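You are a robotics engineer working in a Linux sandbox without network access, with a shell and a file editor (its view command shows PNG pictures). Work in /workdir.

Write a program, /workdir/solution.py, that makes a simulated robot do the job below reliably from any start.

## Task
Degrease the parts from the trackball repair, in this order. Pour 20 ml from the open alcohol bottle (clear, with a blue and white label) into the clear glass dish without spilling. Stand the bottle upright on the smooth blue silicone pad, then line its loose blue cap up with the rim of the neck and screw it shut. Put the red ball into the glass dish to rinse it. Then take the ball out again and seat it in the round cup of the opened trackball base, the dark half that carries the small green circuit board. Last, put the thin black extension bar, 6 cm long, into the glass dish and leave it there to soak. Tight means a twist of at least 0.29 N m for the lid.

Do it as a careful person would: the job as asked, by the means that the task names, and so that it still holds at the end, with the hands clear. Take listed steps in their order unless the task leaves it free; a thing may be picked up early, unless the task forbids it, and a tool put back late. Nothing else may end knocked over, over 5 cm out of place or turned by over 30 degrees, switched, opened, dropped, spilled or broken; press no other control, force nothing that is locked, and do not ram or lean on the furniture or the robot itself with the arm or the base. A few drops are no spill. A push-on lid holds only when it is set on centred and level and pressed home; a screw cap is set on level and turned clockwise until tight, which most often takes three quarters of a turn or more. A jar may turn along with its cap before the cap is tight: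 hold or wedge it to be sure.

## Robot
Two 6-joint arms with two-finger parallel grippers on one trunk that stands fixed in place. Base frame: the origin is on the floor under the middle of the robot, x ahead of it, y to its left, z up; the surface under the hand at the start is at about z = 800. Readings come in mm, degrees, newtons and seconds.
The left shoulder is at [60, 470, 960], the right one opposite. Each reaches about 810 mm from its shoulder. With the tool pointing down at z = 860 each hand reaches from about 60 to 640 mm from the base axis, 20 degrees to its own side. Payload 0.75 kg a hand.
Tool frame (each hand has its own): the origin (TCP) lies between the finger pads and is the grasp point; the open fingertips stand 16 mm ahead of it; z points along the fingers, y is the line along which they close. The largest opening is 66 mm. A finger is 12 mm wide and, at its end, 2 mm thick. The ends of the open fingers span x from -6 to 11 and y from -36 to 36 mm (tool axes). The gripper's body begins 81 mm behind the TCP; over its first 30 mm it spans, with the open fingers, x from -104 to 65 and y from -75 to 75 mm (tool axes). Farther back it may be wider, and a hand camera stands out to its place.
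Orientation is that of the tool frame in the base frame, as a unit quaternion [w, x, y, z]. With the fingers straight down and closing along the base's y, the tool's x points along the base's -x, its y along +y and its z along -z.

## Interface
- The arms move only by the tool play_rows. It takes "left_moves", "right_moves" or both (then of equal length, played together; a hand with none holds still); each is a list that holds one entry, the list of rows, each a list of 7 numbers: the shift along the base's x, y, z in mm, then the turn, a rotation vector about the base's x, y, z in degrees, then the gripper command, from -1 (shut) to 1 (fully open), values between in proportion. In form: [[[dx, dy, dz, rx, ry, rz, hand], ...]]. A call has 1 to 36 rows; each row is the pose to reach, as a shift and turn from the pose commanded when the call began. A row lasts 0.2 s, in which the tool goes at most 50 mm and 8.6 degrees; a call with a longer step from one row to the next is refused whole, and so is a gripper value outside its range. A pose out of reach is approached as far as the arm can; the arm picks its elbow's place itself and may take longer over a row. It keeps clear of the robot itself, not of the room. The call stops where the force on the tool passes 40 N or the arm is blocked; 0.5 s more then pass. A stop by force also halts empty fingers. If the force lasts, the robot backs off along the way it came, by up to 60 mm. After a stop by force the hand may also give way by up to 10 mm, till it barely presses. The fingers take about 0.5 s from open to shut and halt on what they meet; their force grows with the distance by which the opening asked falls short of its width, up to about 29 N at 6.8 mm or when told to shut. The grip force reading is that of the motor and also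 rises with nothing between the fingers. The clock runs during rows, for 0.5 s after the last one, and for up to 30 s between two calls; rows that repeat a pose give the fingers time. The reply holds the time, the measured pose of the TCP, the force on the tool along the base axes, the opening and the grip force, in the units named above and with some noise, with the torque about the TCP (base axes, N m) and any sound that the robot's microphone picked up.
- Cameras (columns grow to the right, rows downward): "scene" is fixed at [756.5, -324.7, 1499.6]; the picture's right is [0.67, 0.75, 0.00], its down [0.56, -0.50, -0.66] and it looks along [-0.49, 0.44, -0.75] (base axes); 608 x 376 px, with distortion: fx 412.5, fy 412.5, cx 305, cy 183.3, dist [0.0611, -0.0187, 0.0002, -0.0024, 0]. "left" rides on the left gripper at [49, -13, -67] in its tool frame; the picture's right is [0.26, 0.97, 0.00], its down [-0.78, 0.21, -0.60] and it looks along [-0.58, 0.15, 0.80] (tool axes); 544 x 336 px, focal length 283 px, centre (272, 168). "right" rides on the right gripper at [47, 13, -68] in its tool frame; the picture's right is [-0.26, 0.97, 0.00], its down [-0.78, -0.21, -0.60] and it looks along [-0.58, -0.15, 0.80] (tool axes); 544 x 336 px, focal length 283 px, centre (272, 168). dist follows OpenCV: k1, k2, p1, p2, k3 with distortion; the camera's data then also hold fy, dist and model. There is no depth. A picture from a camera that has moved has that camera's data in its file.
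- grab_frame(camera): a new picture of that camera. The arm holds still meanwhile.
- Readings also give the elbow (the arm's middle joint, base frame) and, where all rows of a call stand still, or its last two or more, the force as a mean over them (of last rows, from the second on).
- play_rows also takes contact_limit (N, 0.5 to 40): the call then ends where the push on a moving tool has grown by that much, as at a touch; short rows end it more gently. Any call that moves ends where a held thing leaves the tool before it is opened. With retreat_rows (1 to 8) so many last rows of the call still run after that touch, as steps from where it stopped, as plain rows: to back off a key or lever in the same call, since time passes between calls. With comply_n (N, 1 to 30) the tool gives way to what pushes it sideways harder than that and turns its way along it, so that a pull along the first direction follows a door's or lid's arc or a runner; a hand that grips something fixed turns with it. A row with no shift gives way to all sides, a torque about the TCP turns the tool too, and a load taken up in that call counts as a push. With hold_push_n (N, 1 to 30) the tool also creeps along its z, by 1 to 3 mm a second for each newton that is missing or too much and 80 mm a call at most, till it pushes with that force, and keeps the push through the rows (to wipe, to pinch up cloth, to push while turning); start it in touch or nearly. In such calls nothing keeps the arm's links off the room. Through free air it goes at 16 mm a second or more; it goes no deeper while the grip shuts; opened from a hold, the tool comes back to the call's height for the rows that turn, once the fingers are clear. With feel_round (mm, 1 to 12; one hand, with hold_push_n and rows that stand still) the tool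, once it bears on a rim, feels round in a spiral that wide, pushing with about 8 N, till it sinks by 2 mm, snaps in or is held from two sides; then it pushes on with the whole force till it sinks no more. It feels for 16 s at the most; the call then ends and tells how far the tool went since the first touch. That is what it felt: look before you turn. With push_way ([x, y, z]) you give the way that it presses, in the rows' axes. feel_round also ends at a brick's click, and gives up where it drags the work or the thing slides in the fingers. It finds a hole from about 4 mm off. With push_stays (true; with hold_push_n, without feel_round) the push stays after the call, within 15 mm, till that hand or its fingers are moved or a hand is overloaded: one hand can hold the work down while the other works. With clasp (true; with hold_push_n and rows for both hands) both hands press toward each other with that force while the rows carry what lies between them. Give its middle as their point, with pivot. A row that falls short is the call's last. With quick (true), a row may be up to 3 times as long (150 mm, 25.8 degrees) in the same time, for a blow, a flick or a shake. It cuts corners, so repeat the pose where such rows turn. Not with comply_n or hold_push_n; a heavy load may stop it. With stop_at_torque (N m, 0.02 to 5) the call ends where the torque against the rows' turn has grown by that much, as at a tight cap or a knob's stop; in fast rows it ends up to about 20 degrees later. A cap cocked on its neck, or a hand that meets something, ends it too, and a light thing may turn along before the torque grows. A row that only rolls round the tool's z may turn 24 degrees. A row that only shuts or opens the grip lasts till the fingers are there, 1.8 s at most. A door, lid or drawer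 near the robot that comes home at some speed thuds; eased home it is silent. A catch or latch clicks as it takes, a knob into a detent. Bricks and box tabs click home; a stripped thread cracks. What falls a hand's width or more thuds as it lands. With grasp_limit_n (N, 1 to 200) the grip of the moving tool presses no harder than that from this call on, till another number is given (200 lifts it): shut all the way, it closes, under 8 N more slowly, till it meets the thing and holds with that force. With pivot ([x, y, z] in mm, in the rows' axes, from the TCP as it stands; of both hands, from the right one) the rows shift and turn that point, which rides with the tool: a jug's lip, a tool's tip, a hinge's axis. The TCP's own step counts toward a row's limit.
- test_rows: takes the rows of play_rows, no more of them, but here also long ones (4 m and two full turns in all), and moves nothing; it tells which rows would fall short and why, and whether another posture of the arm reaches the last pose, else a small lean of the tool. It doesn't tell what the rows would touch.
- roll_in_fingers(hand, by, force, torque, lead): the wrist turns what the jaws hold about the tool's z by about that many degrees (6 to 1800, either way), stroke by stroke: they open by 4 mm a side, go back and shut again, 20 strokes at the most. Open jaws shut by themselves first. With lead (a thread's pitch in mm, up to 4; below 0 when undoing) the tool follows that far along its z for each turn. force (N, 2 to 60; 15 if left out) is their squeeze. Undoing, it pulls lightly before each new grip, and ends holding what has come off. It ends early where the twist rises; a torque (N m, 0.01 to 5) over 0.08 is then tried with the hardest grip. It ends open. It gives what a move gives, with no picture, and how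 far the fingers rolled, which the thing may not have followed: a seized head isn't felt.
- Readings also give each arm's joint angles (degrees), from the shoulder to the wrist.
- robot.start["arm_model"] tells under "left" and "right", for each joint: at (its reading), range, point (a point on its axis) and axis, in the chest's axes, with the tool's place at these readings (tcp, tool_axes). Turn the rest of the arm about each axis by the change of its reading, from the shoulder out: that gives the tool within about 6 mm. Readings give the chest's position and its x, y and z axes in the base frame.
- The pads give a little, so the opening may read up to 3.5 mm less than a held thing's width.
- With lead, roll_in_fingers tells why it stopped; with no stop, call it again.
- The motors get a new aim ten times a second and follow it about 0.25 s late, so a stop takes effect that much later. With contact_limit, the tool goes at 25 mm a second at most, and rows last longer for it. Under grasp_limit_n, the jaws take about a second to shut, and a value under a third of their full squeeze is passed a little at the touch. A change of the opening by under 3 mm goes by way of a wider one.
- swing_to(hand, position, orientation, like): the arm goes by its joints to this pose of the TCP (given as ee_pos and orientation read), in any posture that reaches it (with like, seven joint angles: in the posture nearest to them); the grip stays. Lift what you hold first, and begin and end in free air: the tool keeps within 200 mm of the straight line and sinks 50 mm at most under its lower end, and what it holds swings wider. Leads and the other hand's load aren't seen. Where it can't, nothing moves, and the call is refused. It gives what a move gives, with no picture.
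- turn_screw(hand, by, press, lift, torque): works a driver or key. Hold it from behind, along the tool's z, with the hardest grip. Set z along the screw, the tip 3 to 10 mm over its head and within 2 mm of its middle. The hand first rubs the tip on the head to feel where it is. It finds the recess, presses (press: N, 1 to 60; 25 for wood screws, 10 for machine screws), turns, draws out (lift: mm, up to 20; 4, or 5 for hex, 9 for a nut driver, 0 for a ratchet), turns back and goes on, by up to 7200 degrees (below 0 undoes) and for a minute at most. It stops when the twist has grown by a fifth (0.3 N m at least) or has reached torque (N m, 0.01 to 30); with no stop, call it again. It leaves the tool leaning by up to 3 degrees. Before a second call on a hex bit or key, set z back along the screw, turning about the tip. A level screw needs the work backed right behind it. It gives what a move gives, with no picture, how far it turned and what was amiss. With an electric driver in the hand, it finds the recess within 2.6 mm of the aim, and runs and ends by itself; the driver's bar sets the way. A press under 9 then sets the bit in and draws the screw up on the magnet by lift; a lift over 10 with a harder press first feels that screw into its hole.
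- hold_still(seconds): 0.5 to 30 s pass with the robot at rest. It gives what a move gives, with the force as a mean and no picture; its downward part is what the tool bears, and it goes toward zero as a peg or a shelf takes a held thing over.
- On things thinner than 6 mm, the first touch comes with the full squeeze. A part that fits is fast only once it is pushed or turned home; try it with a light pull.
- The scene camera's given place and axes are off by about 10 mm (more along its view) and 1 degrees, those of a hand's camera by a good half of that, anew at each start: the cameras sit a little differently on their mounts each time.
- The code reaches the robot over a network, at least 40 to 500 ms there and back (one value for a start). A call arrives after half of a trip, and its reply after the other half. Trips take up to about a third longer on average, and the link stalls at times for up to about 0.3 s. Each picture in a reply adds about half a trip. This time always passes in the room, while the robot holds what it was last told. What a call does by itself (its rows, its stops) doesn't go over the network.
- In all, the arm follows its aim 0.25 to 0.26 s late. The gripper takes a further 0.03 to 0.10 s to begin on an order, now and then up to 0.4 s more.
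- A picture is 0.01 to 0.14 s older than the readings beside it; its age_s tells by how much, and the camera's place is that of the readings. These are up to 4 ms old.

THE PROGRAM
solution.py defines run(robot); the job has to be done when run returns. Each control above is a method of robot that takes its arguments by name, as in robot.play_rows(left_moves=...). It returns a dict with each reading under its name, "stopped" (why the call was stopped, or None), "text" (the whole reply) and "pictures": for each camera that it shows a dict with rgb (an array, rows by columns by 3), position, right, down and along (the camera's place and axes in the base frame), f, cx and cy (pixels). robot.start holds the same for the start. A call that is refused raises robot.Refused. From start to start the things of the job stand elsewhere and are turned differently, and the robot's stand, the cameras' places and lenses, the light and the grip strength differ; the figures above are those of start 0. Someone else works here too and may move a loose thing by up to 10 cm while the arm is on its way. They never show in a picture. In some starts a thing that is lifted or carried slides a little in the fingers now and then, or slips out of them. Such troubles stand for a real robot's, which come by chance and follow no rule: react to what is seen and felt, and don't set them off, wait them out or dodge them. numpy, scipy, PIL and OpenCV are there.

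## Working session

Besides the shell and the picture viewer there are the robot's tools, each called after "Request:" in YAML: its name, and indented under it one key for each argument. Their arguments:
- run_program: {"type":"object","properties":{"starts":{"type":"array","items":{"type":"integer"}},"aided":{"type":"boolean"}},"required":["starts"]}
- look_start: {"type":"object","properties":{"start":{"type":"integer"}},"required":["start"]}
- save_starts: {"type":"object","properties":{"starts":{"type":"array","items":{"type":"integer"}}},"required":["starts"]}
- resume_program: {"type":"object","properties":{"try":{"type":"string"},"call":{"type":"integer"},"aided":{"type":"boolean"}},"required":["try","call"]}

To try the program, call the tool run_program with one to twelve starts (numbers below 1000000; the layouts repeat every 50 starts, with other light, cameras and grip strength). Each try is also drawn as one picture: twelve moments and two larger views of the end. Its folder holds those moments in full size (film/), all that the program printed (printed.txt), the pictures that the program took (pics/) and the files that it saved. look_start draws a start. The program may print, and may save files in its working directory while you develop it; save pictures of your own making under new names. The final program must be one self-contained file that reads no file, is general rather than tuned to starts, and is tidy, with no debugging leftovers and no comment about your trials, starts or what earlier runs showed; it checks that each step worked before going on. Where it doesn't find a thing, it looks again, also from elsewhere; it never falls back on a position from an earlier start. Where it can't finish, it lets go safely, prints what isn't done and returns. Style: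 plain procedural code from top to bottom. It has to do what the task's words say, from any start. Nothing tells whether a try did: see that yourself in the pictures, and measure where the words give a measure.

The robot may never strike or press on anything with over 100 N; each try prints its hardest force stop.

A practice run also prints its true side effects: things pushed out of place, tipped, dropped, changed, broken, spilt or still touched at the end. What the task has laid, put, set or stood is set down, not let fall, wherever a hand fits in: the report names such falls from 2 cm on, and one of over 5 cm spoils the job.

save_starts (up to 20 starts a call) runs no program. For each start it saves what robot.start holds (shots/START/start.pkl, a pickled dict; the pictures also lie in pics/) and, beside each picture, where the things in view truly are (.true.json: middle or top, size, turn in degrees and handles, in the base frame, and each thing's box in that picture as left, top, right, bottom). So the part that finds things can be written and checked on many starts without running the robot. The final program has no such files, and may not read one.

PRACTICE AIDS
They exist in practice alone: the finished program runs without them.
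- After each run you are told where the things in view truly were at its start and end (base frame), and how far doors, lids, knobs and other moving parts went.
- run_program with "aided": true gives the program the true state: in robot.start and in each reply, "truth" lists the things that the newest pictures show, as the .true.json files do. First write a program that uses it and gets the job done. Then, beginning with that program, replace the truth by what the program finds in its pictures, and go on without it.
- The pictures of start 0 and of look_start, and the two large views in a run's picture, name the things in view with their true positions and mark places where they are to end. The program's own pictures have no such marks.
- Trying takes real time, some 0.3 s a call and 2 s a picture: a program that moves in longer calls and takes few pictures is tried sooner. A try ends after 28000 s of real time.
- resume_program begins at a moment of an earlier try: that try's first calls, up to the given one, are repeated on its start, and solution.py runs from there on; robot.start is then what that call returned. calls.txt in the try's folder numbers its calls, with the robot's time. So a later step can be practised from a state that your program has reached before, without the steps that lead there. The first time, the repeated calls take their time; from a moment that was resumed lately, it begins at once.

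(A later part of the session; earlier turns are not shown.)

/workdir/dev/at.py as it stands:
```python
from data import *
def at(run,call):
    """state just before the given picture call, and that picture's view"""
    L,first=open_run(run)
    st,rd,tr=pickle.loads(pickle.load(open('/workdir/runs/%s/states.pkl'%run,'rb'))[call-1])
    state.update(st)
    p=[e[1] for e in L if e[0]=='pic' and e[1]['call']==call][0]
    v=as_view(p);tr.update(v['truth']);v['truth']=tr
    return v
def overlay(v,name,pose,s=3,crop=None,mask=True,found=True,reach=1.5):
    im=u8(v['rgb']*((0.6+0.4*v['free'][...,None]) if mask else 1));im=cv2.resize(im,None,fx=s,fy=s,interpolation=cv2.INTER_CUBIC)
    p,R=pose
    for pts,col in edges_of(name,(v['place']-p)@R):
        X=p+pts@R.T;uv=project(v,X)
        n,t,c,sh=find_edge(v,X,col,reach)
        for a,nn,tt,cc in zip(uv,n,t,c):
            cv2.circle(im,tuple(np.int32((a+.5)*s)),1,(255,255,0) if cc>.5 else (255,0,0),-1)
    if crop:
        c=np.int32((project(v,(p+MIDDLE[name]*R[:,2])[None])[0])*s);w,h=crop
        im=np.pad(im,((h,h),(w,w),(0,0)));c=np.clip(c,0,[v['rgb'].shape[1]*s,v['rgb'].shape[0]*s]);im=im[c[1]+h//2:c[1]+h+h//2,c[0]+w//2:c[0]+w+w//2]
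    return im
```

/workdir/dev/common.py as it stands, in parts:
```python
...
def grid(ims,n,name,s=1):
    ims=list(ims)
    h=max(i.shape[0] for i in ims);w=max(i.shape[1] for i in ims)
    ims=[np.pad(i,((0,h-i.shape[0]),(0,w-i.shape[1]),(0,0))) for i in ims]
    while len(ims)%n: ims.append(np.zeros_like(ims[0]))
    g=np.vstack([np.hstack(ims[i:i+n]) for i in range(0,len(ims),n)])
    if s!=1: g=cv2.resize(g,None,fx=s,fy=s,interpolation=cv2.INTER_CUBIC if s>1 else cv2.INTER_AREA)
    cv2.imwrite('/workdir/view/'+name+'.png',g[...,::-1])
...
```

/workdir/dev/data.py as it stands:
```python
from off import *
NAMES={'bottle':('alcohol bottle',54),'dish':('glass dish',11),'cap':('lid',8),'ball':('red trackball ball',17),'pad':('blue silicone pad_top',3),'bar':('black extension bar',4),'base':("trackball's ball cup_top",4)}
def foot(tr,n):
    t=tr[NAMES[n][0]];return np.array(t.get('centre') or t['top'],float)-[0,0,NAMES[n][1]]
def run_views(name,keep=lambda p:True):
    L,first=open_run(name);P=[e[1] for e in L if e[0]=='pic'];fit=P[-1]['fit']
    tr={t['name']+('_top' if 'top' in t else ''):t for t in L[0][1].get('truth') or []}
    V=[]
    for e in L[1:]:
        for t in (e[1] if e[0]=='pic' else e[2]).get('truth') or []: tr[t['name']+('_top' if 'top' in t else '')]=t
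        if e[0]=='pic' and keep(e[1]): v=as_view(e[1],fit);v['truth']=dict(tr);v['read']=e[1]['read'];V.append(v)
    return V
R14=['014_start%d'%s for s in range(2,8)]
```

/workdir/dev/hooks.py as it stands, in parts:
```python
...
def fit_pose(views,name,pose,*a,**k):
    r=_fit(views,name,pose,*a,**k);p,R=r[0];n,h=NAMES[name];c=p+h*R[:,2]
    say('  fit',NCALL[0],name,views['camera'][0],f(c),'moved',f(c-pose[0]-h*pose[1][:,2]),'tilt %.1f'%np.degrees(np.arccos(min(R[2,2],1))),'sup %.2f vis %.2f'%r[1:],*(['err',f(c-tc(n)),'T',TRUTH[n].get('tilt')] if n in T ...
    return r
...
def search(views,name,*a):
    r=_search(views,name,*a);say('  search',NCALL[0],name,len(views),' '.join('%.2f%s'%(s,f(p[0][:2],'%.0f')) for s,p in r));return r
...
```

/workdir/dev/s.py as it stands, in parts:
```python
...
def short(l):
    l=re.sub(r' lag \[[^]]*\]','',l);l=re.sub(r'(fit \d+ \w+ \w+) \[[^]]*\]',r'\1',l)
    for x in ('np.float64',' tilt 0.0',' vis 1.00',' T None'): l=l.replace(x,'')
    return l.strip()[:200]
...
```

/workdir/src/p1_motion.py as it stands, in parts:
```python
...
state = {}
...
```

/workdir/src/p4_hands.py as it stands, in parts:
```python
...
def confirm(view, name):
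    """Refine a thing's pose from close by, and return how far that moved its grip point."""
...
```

Request:
run_program:
  starts: [21,24,25,26,32,37,38,39]
  aided: true

```text
start 21: the program ran to its end; ended at 749 s after 364 calls; force stops 0; side effects: none; picture: runs/024_start21/film.png
truly, at the start (base frame, mm): alcohol bottle middle [276.0, 129.0, 854.0], turned -45.0 degrees; glass dish middle [391.0, -49.0, 811.0], turned -26.0 degrees; blue silicone pad top [420.0, 200.0, 803.0], turned -90.0 degrees; red trackball ball middle [500.0, -140.0, 824.0], turned -90.0 degrees; trackball's ball cup top [591.0, 95.0, 807.0], turned -90.0 degrees; black extension bar middle [558.0, 0.0, 807.0], turned -90.0 degrees; blue silicone pad middle [420.0, 200.0, 801.0], turned -90.0 degrees; lid middle [460.0, 70.0, 808.0], turned -90.0 degrees; small white dish middle [500.0, -140.0, 810.0], turned -90.0 degrees; battery test button middle [512.0, -200.0, 819.0], slid to -0.0 (shut 0.0, open 2.0); battery tester middle [550.0, -200.0, 816.0], turned -90.0 degrees; trackball base middle [614.0, 79.0, 814.0], turned -90.0 degrees; grey and purple screwdriver middle [645.0, -34.0, 814.0], turned 97.0 degrees; green grid mat middle [651.0, 149.0, 801.0], turned -90.0 degrees
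truly, at the end (base frame, mm): alcohol bottle middle [407.0, 176.0, 857.0], turned -67.0 degrees; glass dish middle [391.0, -49.0, 811.0], turned -26.0 degrees; blue silicone pad top [420.0, 200.0, 803.0], turned -90.0 degrees; red trackball ball middle [592.0, 100.0, 824.0], turned -69.0 degrees; trackball's ball cup top [592.0, 100.0, 807.0], turned -92.0 degrees; black extension bar middle [388.0, -49.0, 808.0], turned -69.0 degrees; lid middle [407.0, 176.0, 907.0], turned 13.0 degrees; blue silicone pad middle [420.0, 200.0, 801.0], turned -90.0 degrees; charge button middle [540.0, -500.0, 825.0], slid to -0.0 (shut 0.0, open 2.0); battery test button middle [512.0, -200.0, 819.0], slid to -0.0 (shut 0.0, open 2.0); cooling fan rotor middle [560.0, -340.0, 810.0], turned to -0.0 degrees (shut 0.0, open 360.0); small cooling fan middle [560.0, -340.0, 809.0], turned -90.0 degrees; battery charger middle [570.0, -480.0, 819.0], turned -90.0 degrees; rechargeable battery middle [516.0, -600.0, 811.0], turned -90.0 degrees; small white dish middle [500.0, -140.0, 810.0], turned -90.0 degrees; battery tester middle [550.0, -200.0, 816.0], turned -90.0 degrees
truly, parts that move: battery test button slides from 0 (shut) to 2 (open) mm: -0 at the start, -0 to -0 on the way, -0 at the end; charge button slides from 0 (shut) to 2 (open) mm: -0 at the start, -0 to -0 on the way, -0 at the end; cooling fan rotor turns from 0 (shut) to 360 (open) degrees: -0 at the start, -0 to -0 on the way, -0 at the end; scroll wheel turns from 0 (shut) to 360 (open) degrees: 0 at the start, 0 to 0 on the way, 0 at the end; battery tester contact slides from 0 (shut) to 3 (open) mm: -0 at the start, -0 to -0 on the way, -0 at the end; button board screw turns from 0 (shut) to 360 (open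) degrees: 360 at the start, 360 to 360 on the way, 360 at the end; crocodile clip jaw turns from 0 (shut) to 24 (open) degrees: -0 at the start, -0 to -0 on the way, -0 at the end; red tactile button slides from 0 (shut) to 0 (open) mm: -0 at the start, -0 to -0 on the way, -0 at the end
Poured 18.8 ml.
The job is done.

start 24: the program ran to its end; ended at 688 s after 367 calls; force stops 0; side effects: none; picture: runs/024_start24/film.png
truly, at the start (base frame, mm): alcohol bottle middle [265.0, -38.0, 854.0], turned -37.0 degrees; glass dish middle [407.0, -133.0, 811.0], turned -79.0 degrees; blue silicone pad top [420.0, 100.0, 803.0], turned -90.0 degrees; red trackball ball middle [500.0, -240.0, 824.0], turned -90.0 degrees; trackball's ball cup top [591.0, -5.0, 807.0], turned -90.0 degrees; black extension bar middle [558.0, -100.0, 807.0], turned -90.0 degrees; blue silicone pad middle [420.0, 100.0, 801.0], turned -90.0 degrees; lid middle [460.0, -30.0, 808.0], turned -90.0 degrees; small white dish middle [500.0, -240.0, 810.0], turned -90.0 degrees; battery test button middle [512.0, -300.0, 819.0], slid to -0.0 (shut 0.0, open 2.0); trackball base middle [614.0, -21.0, 814.0], turned -90.0 degrees; battery tester middle [550.0, -300.0, 816.0], turned -90.0 degrees
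truly, at the end (base frame, mm): alcohol bottle middle [412.0, 90.0, 857.0], turned -47.0 degrees; glass dish middle [407.0, -133.0, 811.0], turned -79.0 degrees; blue silicone pad top [420.0, 100.0, 803.0], turned -90.0 degrees; red trackball ball middle [591.0, -5.0, 824.0], turned -68.0 degrees; trackball's ball cup top [591.0, -5.0, 807.0], turned -90.0 degrees; black extension bar middle [408.0, -132.0, 808.0], turned -75.0 degrees; battery test button middle [512.0, -300.0, 819.0], slid to -0.0 (shut 0.0, open 2.0); lid middle [412.0, 90.0, 907.0], turned -10.0 degrees; small white dish middle [500.0, -240.0, 810.0], turned -90.0 degrees; battery tester middle [550.0, -300.0, 816.0], turned -90.0 degrees; cooling fan rotor middle [560.0, -440.0, 810.0], turned to -0.0 degrees (shut 0.0, open 360.0); small cooling fan middle [560.0, -440.0, 809.0], turned -90.0 degrees; blue silicone pad middle [420.0, 100.0, 801.0], turned -90.0 degrees; charge button middle [540.0, -600.0, 825.0], slid to -0.0 (shut 0.0, open 2.0); battery charger middle [570.0, -580.0, 819.0], turned -90.0 degrees
truly, parts that move: battery test button slides from 0 (shut) to 2 (open) mm: -0 at the start, -0 to -0 on the way, -0 at the end; cooling fan rotor turns from 0 (shut) to 360 (open) degrees: -0 at the start, -0 to -0 on the way, -0 at the end; charge button slides from 0 (shut) to 2 (open) mm: -0 at the start, -0 to -0 on the way, -0 at the end; scroll wheel turns from 0 (shut) to 360 (open) degrees: 0 at the start, 0 to 0 on the way, 0 at the end; crocodile clip jaw turns from 0 (shut) to 24 (open) degrees: -0 at the start, -0 to -0 on the way, -0 at the end; battery tester contact slides from 0 (shut) to 3 (open) mm: -0 at the start, -0 to -0 on the way, -0 at the end; near board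 screw turns from 0 (shut) to 360 (open) degrees: 360 at the start, 360 to 360 on the way, 360 at the end; button board screw turns from 0 (shut) to 360 (open) degrees: 360 at the start, 360 to 360 on the way, 360 at the end
Poured 19.7 ml.
The job is done.

start 25: the program ran to its end; ended at 656 s after 358 calls; force stops 0; side effects: none; picture: runs/024_start25/film.png
truly, at the start (base frame, mm): alcohol bottle middle [335.0, -146.0, 854.0], turned 143.0 degrees; glass dish middle [407.0, -271.0, 811.0], turned -91.0 degrees; blue silicone pad top [420.0, 100.0, 803.0], turned -90.0 degrees; red trackball ball middle [500.0, -240.0, 824.0], turned -90.0 degrees; trackball's ball cup top [591.0, -5.0, 807.0], turned -90.0 degrees; black extension bar middle [558.0, -100.0, 807.0], turned -90.0 degrees; lid middle [460.0, -30.0, 808.0], turned -90.0 degrees; blue silicone pad middle [420.0, 100.0, 801.0], turned -90.0 degrees; battery test button middle [512.0, -300.0, 819.0], slid to -0.0 (shut 0.0, open 2.0); small white dish middle [500.0, -240.0, 810.0], turned -90.0 degrees; trackball base middle [614.0, -21.0, 814.0], turned -90.0 degrees; battery tester contact middle [548.0, -300.0, 828.0], slid to -0.0 (shut 0.0, open 3.0); battery tester middle [550.0, -300.0, 816.0], turned -90.0 degrees; green grid mat middle [651.0, 49.0, 801.0], turned -90.0 degrees; grey and purple screwdriver middle [645.0, -134.0, 814.0], turned 97.0 degrees; small nut socket middle [685.0, 80.0, 815.0], turned -90.0 degrees
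truly, at the end (base frame, mm): alcohol bottle middle [413.0, 89.0, 857.0], turned 155.0 degrees; glass dish middle [407.0, -271.0, 811.0], turned -91.0 degrees; blue silicone pad top [421.0, 100.0, 803.0], turned -90.0 degrees; red trackball ball middle [591.0, -5.0, 824.0], turned -16.0 degrees; trackball's ball cup top [591.0, -5.0, 807.0], turned -90.0 degrees; black extension bar middle [408.0, -271.0, 808.0], turned -90.0 degrees; lid middle [413.0, 89.0, 907.0], turned -4.0 degrees; battery test button middle [512.0, -300.0, 819.0], slid to -0.0 (shut 0.0, open 2.0); small white dish middle [500.0, -240.0, 810.0], turned -90.0 degrees; battery tester contact middle [548.0, -300.0, 828.0], slid to -0.0 (shut 0.0, open 3.0); battery tester middle [550.0, -300.0, 816.0], turned -90.0 degrees; cooling fan rotor middle [560.0, -440.0, 810.0], turned to -0.0 degrees (shut 0.0, open 360.0); small cooling fan middle [560.0, -440.0, 809.0], turned -90.0 degrees; blue silicone pad middle [421.0, 100.0, 801.0], turned -90.0 degrees
truly, parts that move: battery test button slides from 0 (shut) to 2 (open) mm: -0 at the start, -0 to -0 on the way, -0 at the end; battery tester contact slides from 0 (shut) to 3 (open) mm: -0 at the start, -0 to -0 on the way, -0 at the end; crocodile clip jaw turns from 0 (shut) to 24 (open) degrees: -0 at the start, -0 to -0 on the way, -0 at the end; cooling fan rotor turns from 0 (shut) to 360 (open) degrees: -0 at the start, -0 to -0 on the way, -0 at the end; scroll wheel turns from 0 (shut) to 360 (open) degrees: 0 at the start, 0 to 0 on the way, 0 at the end; near board screw turns from 0 (shut) to 360 (open) degrees: 360 at the start, 360 to 360 on the way, 360 at the end; button board screw turns from 0 (shut) to 360 (open) degrees: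 360 at the start, 360 to 360 on the way, 360 at the end; red tactile button slides from 0 (shut) to 0 (open) mm: -0 at the start, -0 to -0 on the way, -0 at the end
Poured 21.3 ml.
The job is done.

start 26: the program ran to its end; ended at 775 s after 351 calls; force stops 0; side effects: none; picture: runs/024_start26/film.png
truly, at the start (base frame, mm): alcohol bottle middle [270.0, -32.0, 854.0], turned 42.0 degrees; glass dish middle [335.0, -159.0, 811.0], turned 33.0 degrees; blue silicone pad top [420.0, 150.0, 803.0], turned -90.0 degrees; red trackball ball middle [500.0, -190.0, 824.0], turned -90.0 degrees; trackball's ball cup top [591.0, 45.0, 807.0], turned -90.0 degrees; black extension bar middle [558.0, -50.0, 807.0], turned -90.0 degrees; blue silicone pad middle [420.0, 150.0, 801.0], turned -90.0 degrees; lid middle [460.0, 20.0, 808.0], turned -90.0 degrees; small white dish middle [500.0, -190.0, 810.0], turned -90.0 degrees; battery test button middle [512.0, -250.0, 819.0], slid to -0.0 (shut 0.0, open 2.0); battery tester middle [550.0, -250.0, 816.0], turned -90.0 degrees; trackball base middle [614.0, 29.0, 814.0], turned -90.0 degrees
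truly, at the end (base frame, mm): alcohol bottle middle [406.0, 128.0, 857.0], turned 38.0 degrees; glass dish middle [335.0, -158.0, 811.0], turned 33.0 degrees; blue silicone pad top [420.0, 150.0, 803.0], turned -90.0 degrees; red trackball ball middle [595.0, 46.0, 824.0], turned -88.0 degrees; trackball's ball cup top [595.0, 46.0, 807.0], turned -92.0 degrees; black extension bar middle [337.0, -159.0, 808.0], turned -72.0 degrees; lid middle [406.0, 128.0, 907.0], turned 17.0 degrees; battery test button middle [512.0, -250.0, 819.0], slid to -0.0 (shut 0.0, open 2.0); blue silicone pad middle [420.0, 150.0, 801.0], turned -90.0 degrees; cooling fan rotor middle [560.0, -390.0, 810.0], turned to -0.0 degrees (shut 0.0, open 360.0); small cooling fan middle [560.0, -390.0, 809.0], turned -90.0 degrees; small white dish middle [500.0, -190.0, 810.0], turned -90.0 degrees; battery tester middle [550.0, -250.0, 816.0], turned -90.0 degrees; charge button middle [540.0, -550.0, 825.0], slid to -0.0 (shut 0.0, open 2.0); battery charger middle [570.0, -530.0, 819.0], turned -90.0 degrees
truly, parts that move: battery test button slides from 0 (shut) to 2 (open) mm: -0 at the start, -0 to -0 on the way, -0 at the end; cooling fan rotor turns from 0 (shut) to 360 (open) degrees: -0 at the start, -0 to -0 on the way, -0 at the end; charge button slides from 0 (shut) to 2 (open) mm: -0 at the start, -0 to -0 on the way, -0 at the end; scroll wheel turns from 0 (shut) to 360 (open) degrees: 0 at the start, 0 to 0 on the way, 0 at the end; crocodile clip jaw turns from 0 (shut) to 24 (open) degrees: -0 at the start, -0 to -0 on the way, -0 at the end; battery tester contact slides from 0 (shut) to 3 (open) mm: -0 at the start, -0 to -0 on the way, -0 at the end; button board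 screw turns from 0 (shut) to 360 (open) degrees: 360 at the start, 360 to 360 on the way, 360 at the end; right silver button slides from 0 (shut) to 0 (open) mm: -0 at the start, -0 to -0 on the way, -0 at the end
Poured 18.6 ml.
The job is done.

start 32: the program ran to its end; ended at 676 s after 343 calls; force stops 0; side effects: none; picture: runs/024_start32/film.png
truly, at the start (base frame, mm): alcohol bottle middle [323.0, 5.0, 854.0], turned -157.0 degrees; glass dish middle [383.0, -261.0, 811.0], turned -140.0 degrees; blue silicone pad top [420.0, 100.0, 803.0], turned -90.0 degrees; red trackball ball middle [500.0, -240.0, 824.0], turned -90.0 degrees; trackball's ball cup top [591.0, -5.0, 807.0], turned -90.0 degrees; black extension bar middle [558.0, -100.0, 807.0], turned -90.0 degrees; blue silicone pad middle [420.0, 100.0, 801.0], turned -90.0 degrees; battery test button middle [512.0, -300.0, 819.0], slid to -0.0 (shut 0.0, open 2.0); lid middle [460.0, -30.0, 808.0], turned -90.0 degrees; small white dish middle [500.0, -240.0, 810.0], turned -90.0 degrees; battery tester middle [550.0, -300.0, 816.0], turned -90.0 degrees; cooling fan rotor middle [560.0, -440.0, 810.0], turned to -0.0 degrees (shut 0.0, open 360.0); small cooling fan middle [560.0, -440.0, 809.0], turned -90.0 degrees; cooling fan lead middle [694.0, -381.0, 860.0]; steel screw dish middle [665.0, -335.0, 809.0], turned -90.0 degrees; trackball base middle [614.0, -21.0, 814.0], turned -90.0 degrees
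truly, at the end (base frame, mm): alcohol bottle middle [411.0, 91.0, 857.0], turned -159.0 degrees; glass dish middle [382.0, -261.0, 811.0], turned -140.0 degrees; blue silicone pad top [420.0, 100.0, 803.0], turned -90.0 degrees; red trackball ball middle [591.0, -5.0, 824.0], turned -42.0 degrees; trackball's ball cup top [591.0, -5.0, 807.0], turned -90.0 degrees; black extension bar middle [384.0, -261.0, 808.0], turned -87.0 degrees; battery test button middle [512.0, -300.0, 819.0], slid to -0.0 (shut 0.0, open 2.0); lid middle [411.0, 91.0, 907.0], turned -16.0 degrees; small white dish middle [500.0, -240.0, 810.0], turned -90.0 degrees; battery tester middle [550.0, -300.0, 816.0], turned -90.0 degrees; cooling fan rotor middle [560.0, -440.0, 810.0], turned to -0.0 degrees (shut 0.0, open 360.0); small cooling fan middle [560.0, -440.0, 809.0], turned -90.0 degrees; blue silicone pad middle [420.0, 100.0, 801.0], turned -90.0 degrees
truly, parts that move: battery test button slides from 0 (shut) to 2 (open) mm: -0 at the start, -0 to -0 on the way, -0 at the end; cooling fan rotor turns from 0 (shut) to 360 (open) degrees: -0 at the start, -0 to -0 on the way, -0 at the end; crocodile clip jaw turns from 0 (shut) to 24 (open) degrees: -0 at the start, -0 to -0 on the way, -0 at the end; scroll wheel turns from 0 (shut) to 360 (open) degrees: 0 at the start, 0 to 0 on the way, 0 at the end; battery tester contact slides from 0 (shut) to 3 (open) mm: -0 at the start, -0 to -0 on the way, -0 at the end; near board screw turns from 0 (shut) to 360 (open) degrees: 360 at the start, 360 to 360 on the way, 360 at the end; button board screw turns from 0 (shut) to 360 (open) degrees: 360 at the start, 360 to 360 on the way, 360 at the end
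Poured 18.6 ml.
The job is done.

start 37: the program ran to its end; ended at 810 s after 442 calls; force stops 0; side effects: none; picture: runs/024_start37/film.png
truly, at the start (base frame, mm): alcohol bottle middle [267.0, 37.0, 854.0], turned 31.0 degrees; glass dish middle [369.0, -148.0, 811.0], turned 27.0 degrees; blue silicone pad top [420.0, 200.0, 803.0], turned -90.0 degrees; red trackball ball middle [500.0, -140.0, 824.0], turned -90.0 degrees; trackball's ball cup top [591.0, 95.0, 807.0], turned -90.0 degrees; black extension bar middle [558.0, 0.0, 807.0], turned -90.0 degrees; battery test button middle [512.0, -200.0, 819.0], slid to -0.0 (shut 0.0, open 2.0); small white dish middle [500.0, -140.0, 810.0], turned -90.0 degrees; blue silicone pad middle [420.0, 200.0, 801.0], turned -90.0 degrees; battery tester middle [550.0, -200.0, 816.0], turned -90.0 degrees; lid middle [460.0, 70.0, 808.0], turned -90.0 degrees; cooling fan rotor middle [560.0, -340.0, 810.0], turned to -0.0 degrees (shut 0.0, open 360.0); small cooling fan middle [560.0, -340.0, 809.0], turned -90.0 degrees; steel screw dish middle [665.0, -235.0, 809.0], turned -90.0 degrees; grey and purple screwdriver middle [645.0, -34.0, 814.0], turned 97.0 degrees; cooling fan lead middle [694.0, -281.0, 860.0]
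truly, at the end (base frame, mm): alcohol bottle middle [407.0, 177.0, 857.0], turned 7.0 degrees; glass dish middle [369.0, -148.0, 811.0], turned 27.0 degrees; blue silicone pad top [420.0, 200.0, 803.0], turned -90.0 degrees; red trackball ball middle [593.0, 97.0, 824.0], turned -9.0 degrees; trackball's ball cup top [593.0, 97.0, 807.0], turned -91.0 degrees; black extension bar middle [368.0, -143.0, 808.0], turned -155.0 degrees; lid middle [407.0, 177.0, 907.0], turned 41.0 degrees; blue silicone pad middle [420.0, 200.0, 801.0], turned -90.0 degrees; charge button middle [540.0, -500.0, 825.0], slid to -0.0 (shut 0.0, open 2.0); battery test button middle [512.0, -200.0, 819.0], slid to -0.0 (shut 0.0, open 2.0); cooling fan rotor middle [560.0, -340.0, 810.0], turned to -0.0 degrees (shut 0.0, open 360.0); small cooling fan middle [560.0, -340.0, 809.0], turned -90.0 degrees; battery charger middle [570.0, -480.0, 819.0], turned -90.0 degrees; battery tester contact middle [548.0, -200.0, 828.0], slid to -0.0 (shut 0.0, open 3.0); rechargeable battery middle [516.0, -600.0, 811.0], turned -90.0 degrees; small white dish middle [500.0, -140.0, 810.0], turned -90.0 degrees
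truly, parts that move: battery test button slides from 0 (shut) to 2 (open) mm: -0 at the start, -0 to -0 on the way, -0 at the end; cooling fan rotor turns from 0 (shut) to 360 (open) degrees: -0 at the start, -0 to -0 on the way, -0 at the end; charge button slides from 0 (shut) to 2 (open) mm: -0 at the start, -0 to -0 on the way, -0 at the end; scroll wheel turns from 0 (shut) to 360 (open) degrees: 0 at the start, 0 to 0 on the way, 0 at the end; battery tester contact slides from 0 (shut) to 3 (open) mm: -0 at the start, -0 to -0 on the way, -0 at the end; crocodile clip jaw turns from 0 (shut) to 24 (open) degrees: -0 at the start, -0 to -0 on the way, -0 at the end; button board screw turns from 0 (shut) to 360 (open) degrees: 360 at the start, 360 to 360 on the way, 360 at the end; red tactile button slides from 0 (shut) to 0 (open) mm: -0 at the start, -0 to -0 on the way, -0 at the end
Poured 19.1 ml.
The job is done.

start 38: the program ran to its end; ended at 884 s after 494 calls; force stops 0; side effects: none; picture: runs/024_start38/film.png
truly, at the start (base frame, mm): alcohol bottle middle [245.0, 67.0, 854.0], turned 147.0 degrees; glass dish middle [297.0, -116.0, 811.0], turned 116.0 degrees; blue silicone pad top [420.0, 150.0, 803.0], turned -90.0 degrees; red trackball ball middle [500.0, -190.0, 824.0], turned -90.0 degrees; trackball's ball cup top [591.0, 45.0, 807.0], turned -90.0 degrees; black extension bar middle [558.0, -50.0, 807.0], turned -90.0 degrees; blue silicone pad middle [420.0, 150.0, 801.0], turned -90.0 degrees; lid middle [460.0, 20.0, 808.0], turned -90.0 degrees; small white dish middle [500.0, -190.0, 810.0], turned -90.0 degrees; battery test button middle [512.0, -250.0, 819.0], slid to -0.0 (shut 0.0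, open 2.0); battery tester middle [550.0, -250.0, 816.0], turned -90.0 degrees; trackball base middle [614.0, 29.0, 814.0], turned -90.0 degrees; green grid mat middle [651.0, 99.0, 801.0], turned -90.0 degrees; small nut socket middle [685.0, 130.0, 815.0], turned -90.0 degrees; crocodile clip jaw middle [685.0, 147.0, 816.0], turned to -0.0 degrees (shut 0.0, open 24.0); cooling fan rotor middle [560.0, -390.0, 810.0], turned to -0.0 degrees (shut 0.0, open 360.0)
truly, at the end (base frame, mm): alcohol bottle middle [404.0, 135.0, 857.0], turned 133.0 degrees; glass dish middle [297.0, -116.0, 811.0], turned 116.0 degrees; blue silicone pad top [420.0, 150.0, 803.0], turned -90.0 degrees; red trackball ball middle [591.0, 45.0, 824.0], turned 1.0 degrees; trackball's ball cup top [591.0, 45.0, 807.0], turned -90.0 degrees; black extension bar middle [296.0, -115.0, 808.0], turned -62.0 degrees; lid middle [404.0, 135.0, 907.0], turned 7.0 degrees; battery test button middle [512.0, -250.0, 819.0], slid to -0.0 (shut 0.0, open 2.0); blue silicone pad middle [420.0, 150.0, 801.0], turned -90.0 degrees; cooling fan rotor middle [560.0, -390.0, 810.0], turned to -0.0 degrees (shut 0.0, open 360.0); small cooling fan middle [560.0, -390.0, 809.0], turned -90.0 degrees; small white dish middle [500.0, -190.0, 810.0], turned -90.0 degrees; battery tester middle [550.0, -250.0, 816.0], turned -90.0 degrees; battery charger middle [570.0, -530.0, 819.0], turned -90.0 degrees
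truly, parts that move: battery test button slides from 0 (shut) to 2 (open) mm: -0 at the start, -0 to -0 on the way, -0 at the end; crocodile clip jaw turns from 0 (shut) to 24 (open) degrees: -0 at the start, -0 to -0 on the way, -0 at the end; cooling fan rotor turns from 0 (shut) to 360 (open) degrees: -0 at the start, -0 to -0 on the way, -0 at the end; charge button slides from 0 (shut) to 2 (open) mm: -0 at the start, -0 to -0 on the way, -0 at the end; scroll wheel turns from 0 (shut) to 360 (open) degrees: 0 at the start, 0 to 0 on the way, 0 at the end; battery tester contact slides from 0 (shut) to 3 (open) mm: -0 at the start, -0 to -0 on the way, -0 at the end; button board screw turns from 0 (shut) to 360 (open) degrees: 360 at the start, 360 to 360 on the way, 360 at the end; red tactile button slides from 0 (shut) to 0 (open) mm: -0 at the start, -0 to -0 on the way, -0 at the end
Poured 18.8 ml.
Setback: the bottle is no longer where it was.
The job is done.

start 39: the program ran to its end; ended at 696 s after 383 calls; force stops 0; side effects: none; picture: runs/024_start39/film.png
truly, at the start (base frame, mm): alcohol bottle middle [298.0, -3.0, 854.0], turned 117.0 degrees; glass dish middle [413.0, -33.0, 811.0], turned 157.0 degrees; blue silicone pad top [420.0, 200.0, 803.0], turned -90.0 degrees; red trackball ball middle [500.0, -140.0, 824.0], turned -90.0 degrees; trackball's ball cup top [591.0, 95.0, 807.0], turned -90.0 degrees; black extension bar middle [558.0, 0.0, 807.0], turned -90.0 degrees; blue silicone pad middle [420.0, 200.0, 801.0], turned -90.0 degrees; lid middle [460.0, 70.0, 808.0], turned -90.0 degrees; small white dish middle [500.0, -140.0, 810.0], turned -90.0 degrees; trackball base middle [614.0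, 79.0, 814.0], turned -90.0 degrees; battery test button middle [512.0, -200.0, 819.0], slid to -0.0 (shut 0.0, open 2.0); green grid mat middle [651.0, 149.0, 801.0], turned -90.0 degrees; battery tester middle [550.0, -200.0, 816.0], turned -90.0 degrees; grey and purple screwdriver middle [645.0, -34.0, 814.0], turned 97.0 degrees; scroll wheel middle [702.0, 118.0, 821.0], turned to 0.0 degrees (shut 0.0, open 360.0); trackball top shell middle [713.0, 76.0, 820.0], turned -90.0 degrees
truly, at the end (base frame, mm): alcohol bottle middle [405.0, 176.0, 857.0], turned 111.0 degrees; glass dish middle [413.0, -33.0, 811.0], turned 157.0 degrees; blue silicone pad top [420.0, 200.0, 803.0], turned -90.0 degrees; red trackball ball middle [591.0, 95.0, 824.0], turned -61.0 degrees; trackball's ball cup top [591.0, 95.0, 807.0], turned -90.0 degrees; black extension bar middle [416.0, -30.0, 808.0], turned -175.0 degrees; lid middle [405.0, 176.0, 907.0], turned 12.0 degrees; blue silicone pad middle [420.0, 200.0, 801.0], turned -90.0 degrees; charge button middle [540.0, -500.0, 825.0], slid to -0.0 (shut 0.0, open 2.0); battery test button middle [512.0, -200.0, 819.0], slid to -0.0 (shut 0.0, open 2.0); cooling fan rotor middle [560.0, -340.0, 810.0], turned to -0.0 degrees (shut 0.0, open 360.0); small cooling fan middle [560.0, -340.0, 809.0], turned -90.0 degrees; battery charger middle [570.0, -480.0, 819.0], turned -90.0 degrees; rechargeable battery middle [516.0, -600.0, 811.0], turned -90.0 degrees; small white dish middle [500.0, -140.0, 810.0], turned -90.0 degrees; battery tester middle [550.0, -200.0, 816.0], turned -90.0 degrees
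truly, parts that move: battery test button slides from 0 (shut) to 2 (open) mm: -0 at the start, -0 to -0 on the way, -0 at the end; scroll wheel turns from 0 (shut) to 360 (open) degrees: 0 at the start, 0 to 0 on the way, 0 at the end; charge button slides from 0 (shut) to 2 (open) mm: -0 at the start, -0 to -0 on the way, -0 at the end; cooling fan rotor turns from 0 (shut) to 360 (open) degrees: -0 at the start, -0 to -0 on the way, -0 at the end; battery tester contact slides from 0 (shut) to 3 (open) mm: -0 at the start, -0 to -0 on the way, -0 at the end; power supply switch turns from -12 (shut) to 12 (open) degrees: -12 at the start, -12 to -12 on the way, -12 at the end; button board screw turns from 0 (shut) to 360 (open) degrees: 360 at the start, 360 to 360 on the way, 360 at the end; red tactile button slides from 0 (shut) to 0 (open) mm: -0 at the start, -0 to -0 on the way, -0 at the end
Poured 19.4 ml.
Setback: the base is no longer where it was.
The job is done.
```

```bash
cd /workdir/dev; python3 s.py 024; for r in 21 24 25 26 32 37 38 39; do echo "-- $r: $(grep -h level ../runs/024_start$r/out.txt | tail -7 | awk '{printf "%s@%s ", $4, substr($6,2,3)}') $(grep -h '< measure_fill' ../runs/024_start$r/out.txt | awk '{printf "%.1f ", $3}')"; done; grep -h "< screw_stroke\|< set_cap\|< cap_on" ../runs/024_start{37,38,25}/out.txt | sed 's/np.float64//g' | cut -c1-330
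```

```text
== 024_start21 Poured 18.8 ml. The job is done.  79.18 kin 79.14
   moved: 311 carry trackball base [1 4 0]
== 024_start24 Poured 19.7 ml. The job is done.  79.55 kin 79.40
== 024_start25 Poured 21.3 ml. The job is done.  79.03 kin 78.87
== 024_start26 Poured 18.6 ml. The job is done.  79.58 kin 78.81
   moved: 296 carry trackball base [4 0 0]
== 024_start32 Poured 18.6 ml. The job is done.  79.53 kin 79.74
== 024_start37 Poured 19.1 ml. The job is done.  79.36 kin 79.29
== 024_start38 Poured 18.8 ml. The job is done.  79.07 kin 77.89
   TROUBLE 344 cap_on_bottle the bottle is no longer where it was <= fit 344 bottle r moved [-0.8 0.3 -0.4] sup 0.02 err [30.2 34.5 -2.1] T 0
== 024_start39 Poured 19.4 ml. The job is done.  79.02 kin 78.93
   TROUBLE 287 seat_ball the base is no longer where it was <= fit 287 base l moved [-0.8 -0.1 0.3] sup 0.31 vis 0.42 err [3.9 -1.1 0.3]
-- 21: 10.8@2.8 11.8@3.1 14.2@3.1 15.2@3.0 16.7@4.0 17.2@4.0 17.6@4.0  78.6 59.7 
-- 24: 16.2@2.8 15.2@2.7 16.7@2.8 18.6@2.8 18.6@3.4 19.1@3.4 20.1@3.4  78.6 58.9 
-- 25: 10.3@3.2 10.8@3.2 10.3@3.2 10.8@3.2 15.7@3.8 17.6@3.8 19.6@3.7  78.8 57.5 
-- 26: 13.2@2.0 13.2@2.0 11.8@2.0 7.8@3.1 17.6@3.0 19.1@3.0 20.6@3.2  78.8 60.3 
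-- 32: 16.7@3.2 17.6@3.2 16.7@3.3 16.7@3.2 10.3@3.3 13.7@3.8 19.6@3.8  78.3 59.7 
-- 37: 14.2@2.4 14.2@2.3 14.2@2.3 13.7@2.7 15.2@2.7 16.2@2.7 18.1@2.7  78.8 61.4 59.7 
-- 38: 14.2@3.8 14.2@3.8 14.2@4.3 15.2@4.3 14.7@4.3 14.7@4.4 21.6@4.6  78.3 62.2 59.4 
-- 39: 16.7@2.4 16.7@2.4 17.6@2.4 17.6@2.8 17.6@2.8 19.1@2.8 20.6@2.8  78.3 58.9 
< set_cap_on cap[407 177 909]/0/-58.0 bottle[408 177 857]/0/7.0
< screw_stroke True 265 cap[407 178 907]/0/41.0 bottle[407 178 857]/0/7.0 [0.04 0.02 0.04 0.07 0.04 0.01 0.07 0.00 0.02 -0.07 0.10 0.09 0.02 0.01 0.14 0.15 0.09 0.14 0.15 0.14 0.16 0.16 0.15 0.15 0.07 0.10 0.08 0.08 0.09 0.15 -0.02 0.11 0.12 0.02 0.13 0.14 0.23 0.25 0.39 0.47 0.53 0.62 0.32 0.03]
< cap_on_bottle ((95.76478345383805), (1.1056125861055146))
< set_cap_on cap[403 134 910]/1/-71.0 bottle[403 134 857]/1/135.0
< screw_stroke True 277 cap[405 133 907]/0/14.0 bottle[405 133 857]/0/134.0 [0.09 -0.02 -0.03 0.01 0.06 -0.06 0.05 0.02 0.00 0.06 0.03 0.03 0.03 0.05 0.02 0.09 0.13 0.07 0.04 0.12 0.08 0.11 0.09 0.06 0.04 0.08 0.10 0.08 0.05 0.03 0.08 0.10 0.06 0.12 0.07 0.08 0.05 0.17 0.25 0.36 0.37 0.47 0.50 0.41 -0.01]
< cap_on_bottle ((95.24865397072608), (2.4989655627294383))
< screw_stroke True 287 cap[405 134 907]/0/7.0 bottle[405 135 857]/0/133.0 [0.36 0.37 0.47 0.50 0.41 -0.01 -0.04 0.02 -0.01 0.01 -0.01 -0.02 0.03 0.01 0.00 0.02 -0.02 0.02 -0.03 0.01 -0.01 -0.02 0.00 0.02 -0.02 0.01 -0.02 0.00 -0.02 -0.08 0.00 -0.03 0.00 0.02 0.61 0.51 0.02]
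< cap_on_bottle ((95.6135790781459), (2.0981651997757456))
< set_cap_on cap[412 90 910]/0/-101.0 bottle[412 90 857]/0/156.0
< screw_stroke True 265 cap[413 90 907]/0/-4.0 bottle[413 90 857]/0/155.0 [0.07 0.05 0.07 0.02 0.08 0.03 0.07 0.03 -0.04 0.03 0.06 0.08 0.02 0.09 -0.01 0.01 0.04 0.03 0.06 0.09 0.06 0.09 0.07 0.03 0.05 0.02 0.03 -0.01 -0.01 0.04 0.06 0.06 0.06 0.08 0.01 0.05 0.19 0.27 0.37 0.41 0.45 0.58 0.37 0.04]
< cap_on_bottle ((95.56503463834497), (2.592365507190772))
```

```bash
cd /workdir/dev && for r in 37 38; do echo "-- $r: $(grep -h level ../runs/024_start$r/out.txt | head -25 | tail -16| awk '{printf "%s@%s ", $4, substr($6,2,3)}')"; done; grep -B6 "TROUBLE 344" ../runs/024_start38/out.txt | head -8| cut -c1-200; grep -B1 "TROUBLE 287" ../runs/024_start39/out.txt | cut -c1-200;  grep "base" ../runs/024_start39/out.txt | cut -c1-150
cat > t.py <<'EOF'
from at import *
v=at('024_start38',342);c=foot(v['truth'],'bottle');C=search([v],'bottle',(c[:2]-140,c[:2]+140));ims=[]
for s,p in C:
    q,sup,sh=fit_pose(v,'bottle',p,[8,8,1,0,0,8]);print(s,p[0]-c,q[0]-c,sup,sh);ims.append(overlay(v,'bottle',q,2,(500,420)))
v=at('024_start39',287);
try: confirm(v,'base')
except Trouble: pass
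q,sup,sh=fit_pose(v,'base',state['things']['base'],[3,3,.5,0,0,3])
grid(ims[:2]+[overlay(v,'base',q,2,(500,420))],3,'a')
EOF
python3 t.py
```

```text
-- 37: 13.2@2.3 12.3@2.3 12.7@2.3 20.1@3.1 13.2@4.3 13.2@4.3 16.2@4.3 12.7@1.6 12.3@1.6 13.2@1.5 13.7@1.5 13.7@1.5 15.7@1.5 15.2@1.5 14.7@1.6 13.2@2.4 
-- 38: 14.2@2.6 16.2@2.5 15.7@2.6 16.2@2.8 19.1@2.7 20.6@2.7 13.2@4.2 14.2@4.2 13.2@4.2 12.7@1.5 12.3@1.5 13.2@1.6 13.7@1.6 13.2@2.3 13.7@2.3 13.7@2.3 
  @ 335  right [405.1 135.1 867.1] q [55 56 74 138 40 -153] lag [0.14 -0.70 -0.19 -0.08 0.08 -0.27] F [-0.5 0.3 3.5] M [-0.05 0.07 -0.09] gap 39.5
< release bottle[405 133 857]/0/134.0 -> bottle[405 133 857]/0/134.0
> 339 571.8 cap_on_bottle
  search 342 bottle 1 0.32[437 168] 0.30[471 210] 0.27[403 132]
  fit 342 bottle r [435.9 167.2 855.3] moved [-0.7 -1.2 -0.2] tilt 0.0 sup 0.22 vis 1.00 err [30.9 34.2 -1.7] T 0
  fit 344 bottle r [435.2 167.5 854.9] moved [-0.8 0.3 -0.4] tilt 0.0 sup 0.02 vis 1.00 err [30.2 34.5 -2.1] T 0
  TROUBLE 344 cap_on_bottle the bottle is no longer where it was
  TROUBLE 344 screw_cap the bottle is no longer where it was
  fit 287 base l [594.9 93.9 807.3] moved [-0.8 -0.1 0.3] tilt 0.0 sup 0.31 vis 0.42 err [3.9 -1.1 0.3] T None
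  TROUBLE 287 seat_ball the base is no longer where it was
  search 47 base 8 0.91[594 96] 0.61[674 64] 0.61[478 -40]
  search 272 base 1 0.95[592 92] 0.70[658 70] 0.66[612 34]
  fit 272 base r [595.7 93.9 807.0] moved [3.7 1.9 0.0] tilt 0.0 sup 0.52 vis 1.00 err [4.7 -1.1 0.0] T None
  fit 287 base l [594.9 93.9 807.3] moved [-0.8 -0.1 0.3] tilt 0.0 sup 0.31 vis 0.42 err [3.9 -1.1 0.3] T None
  TROUBLE 287 seat_ball the base is no longer where it was
  search 305 base 1 0.94[592 92] 0.71[654 64] 0.66[722 106]
  fit 305 base r [595.1 92.7 807.2] moved [3.4 0.8 0.2] tilt 0.0 sup 0.50 vis 1.00 err [4.1 -2.3 0.2] T None
  fit 320 base l [595.0 93.0 807.6] moved [-0.1 0.3 0.4] tilt 0.0 sup 0.61 vis 0.97 err [4.0 -2.0 0.6] T None
  search 333 base 1 0.90[591 95] 0.72[621 41] 0.63[681 71]
  fit 333 base l [594.1 94.0 807.0] moved [3.2 -1.1 -0.0] tilt 0.0 sup 0.68 vis 1.00 err [3.1 -1.0 -0.0] T None
0.3187451958656311 [32.  36.  -1.5] [33.83 38.73 -1.93] 0.034482758620689655 1.0
0.2987476885318756 [66.  76.  -1.5] [65.86 77.29 -0.66] 0.1896551724137931 1.0
0.2708711326122284 [-2.  -2.  -1.5] [-0.88 -1.95 -0.33] 0.41379310344827586 1.0
```

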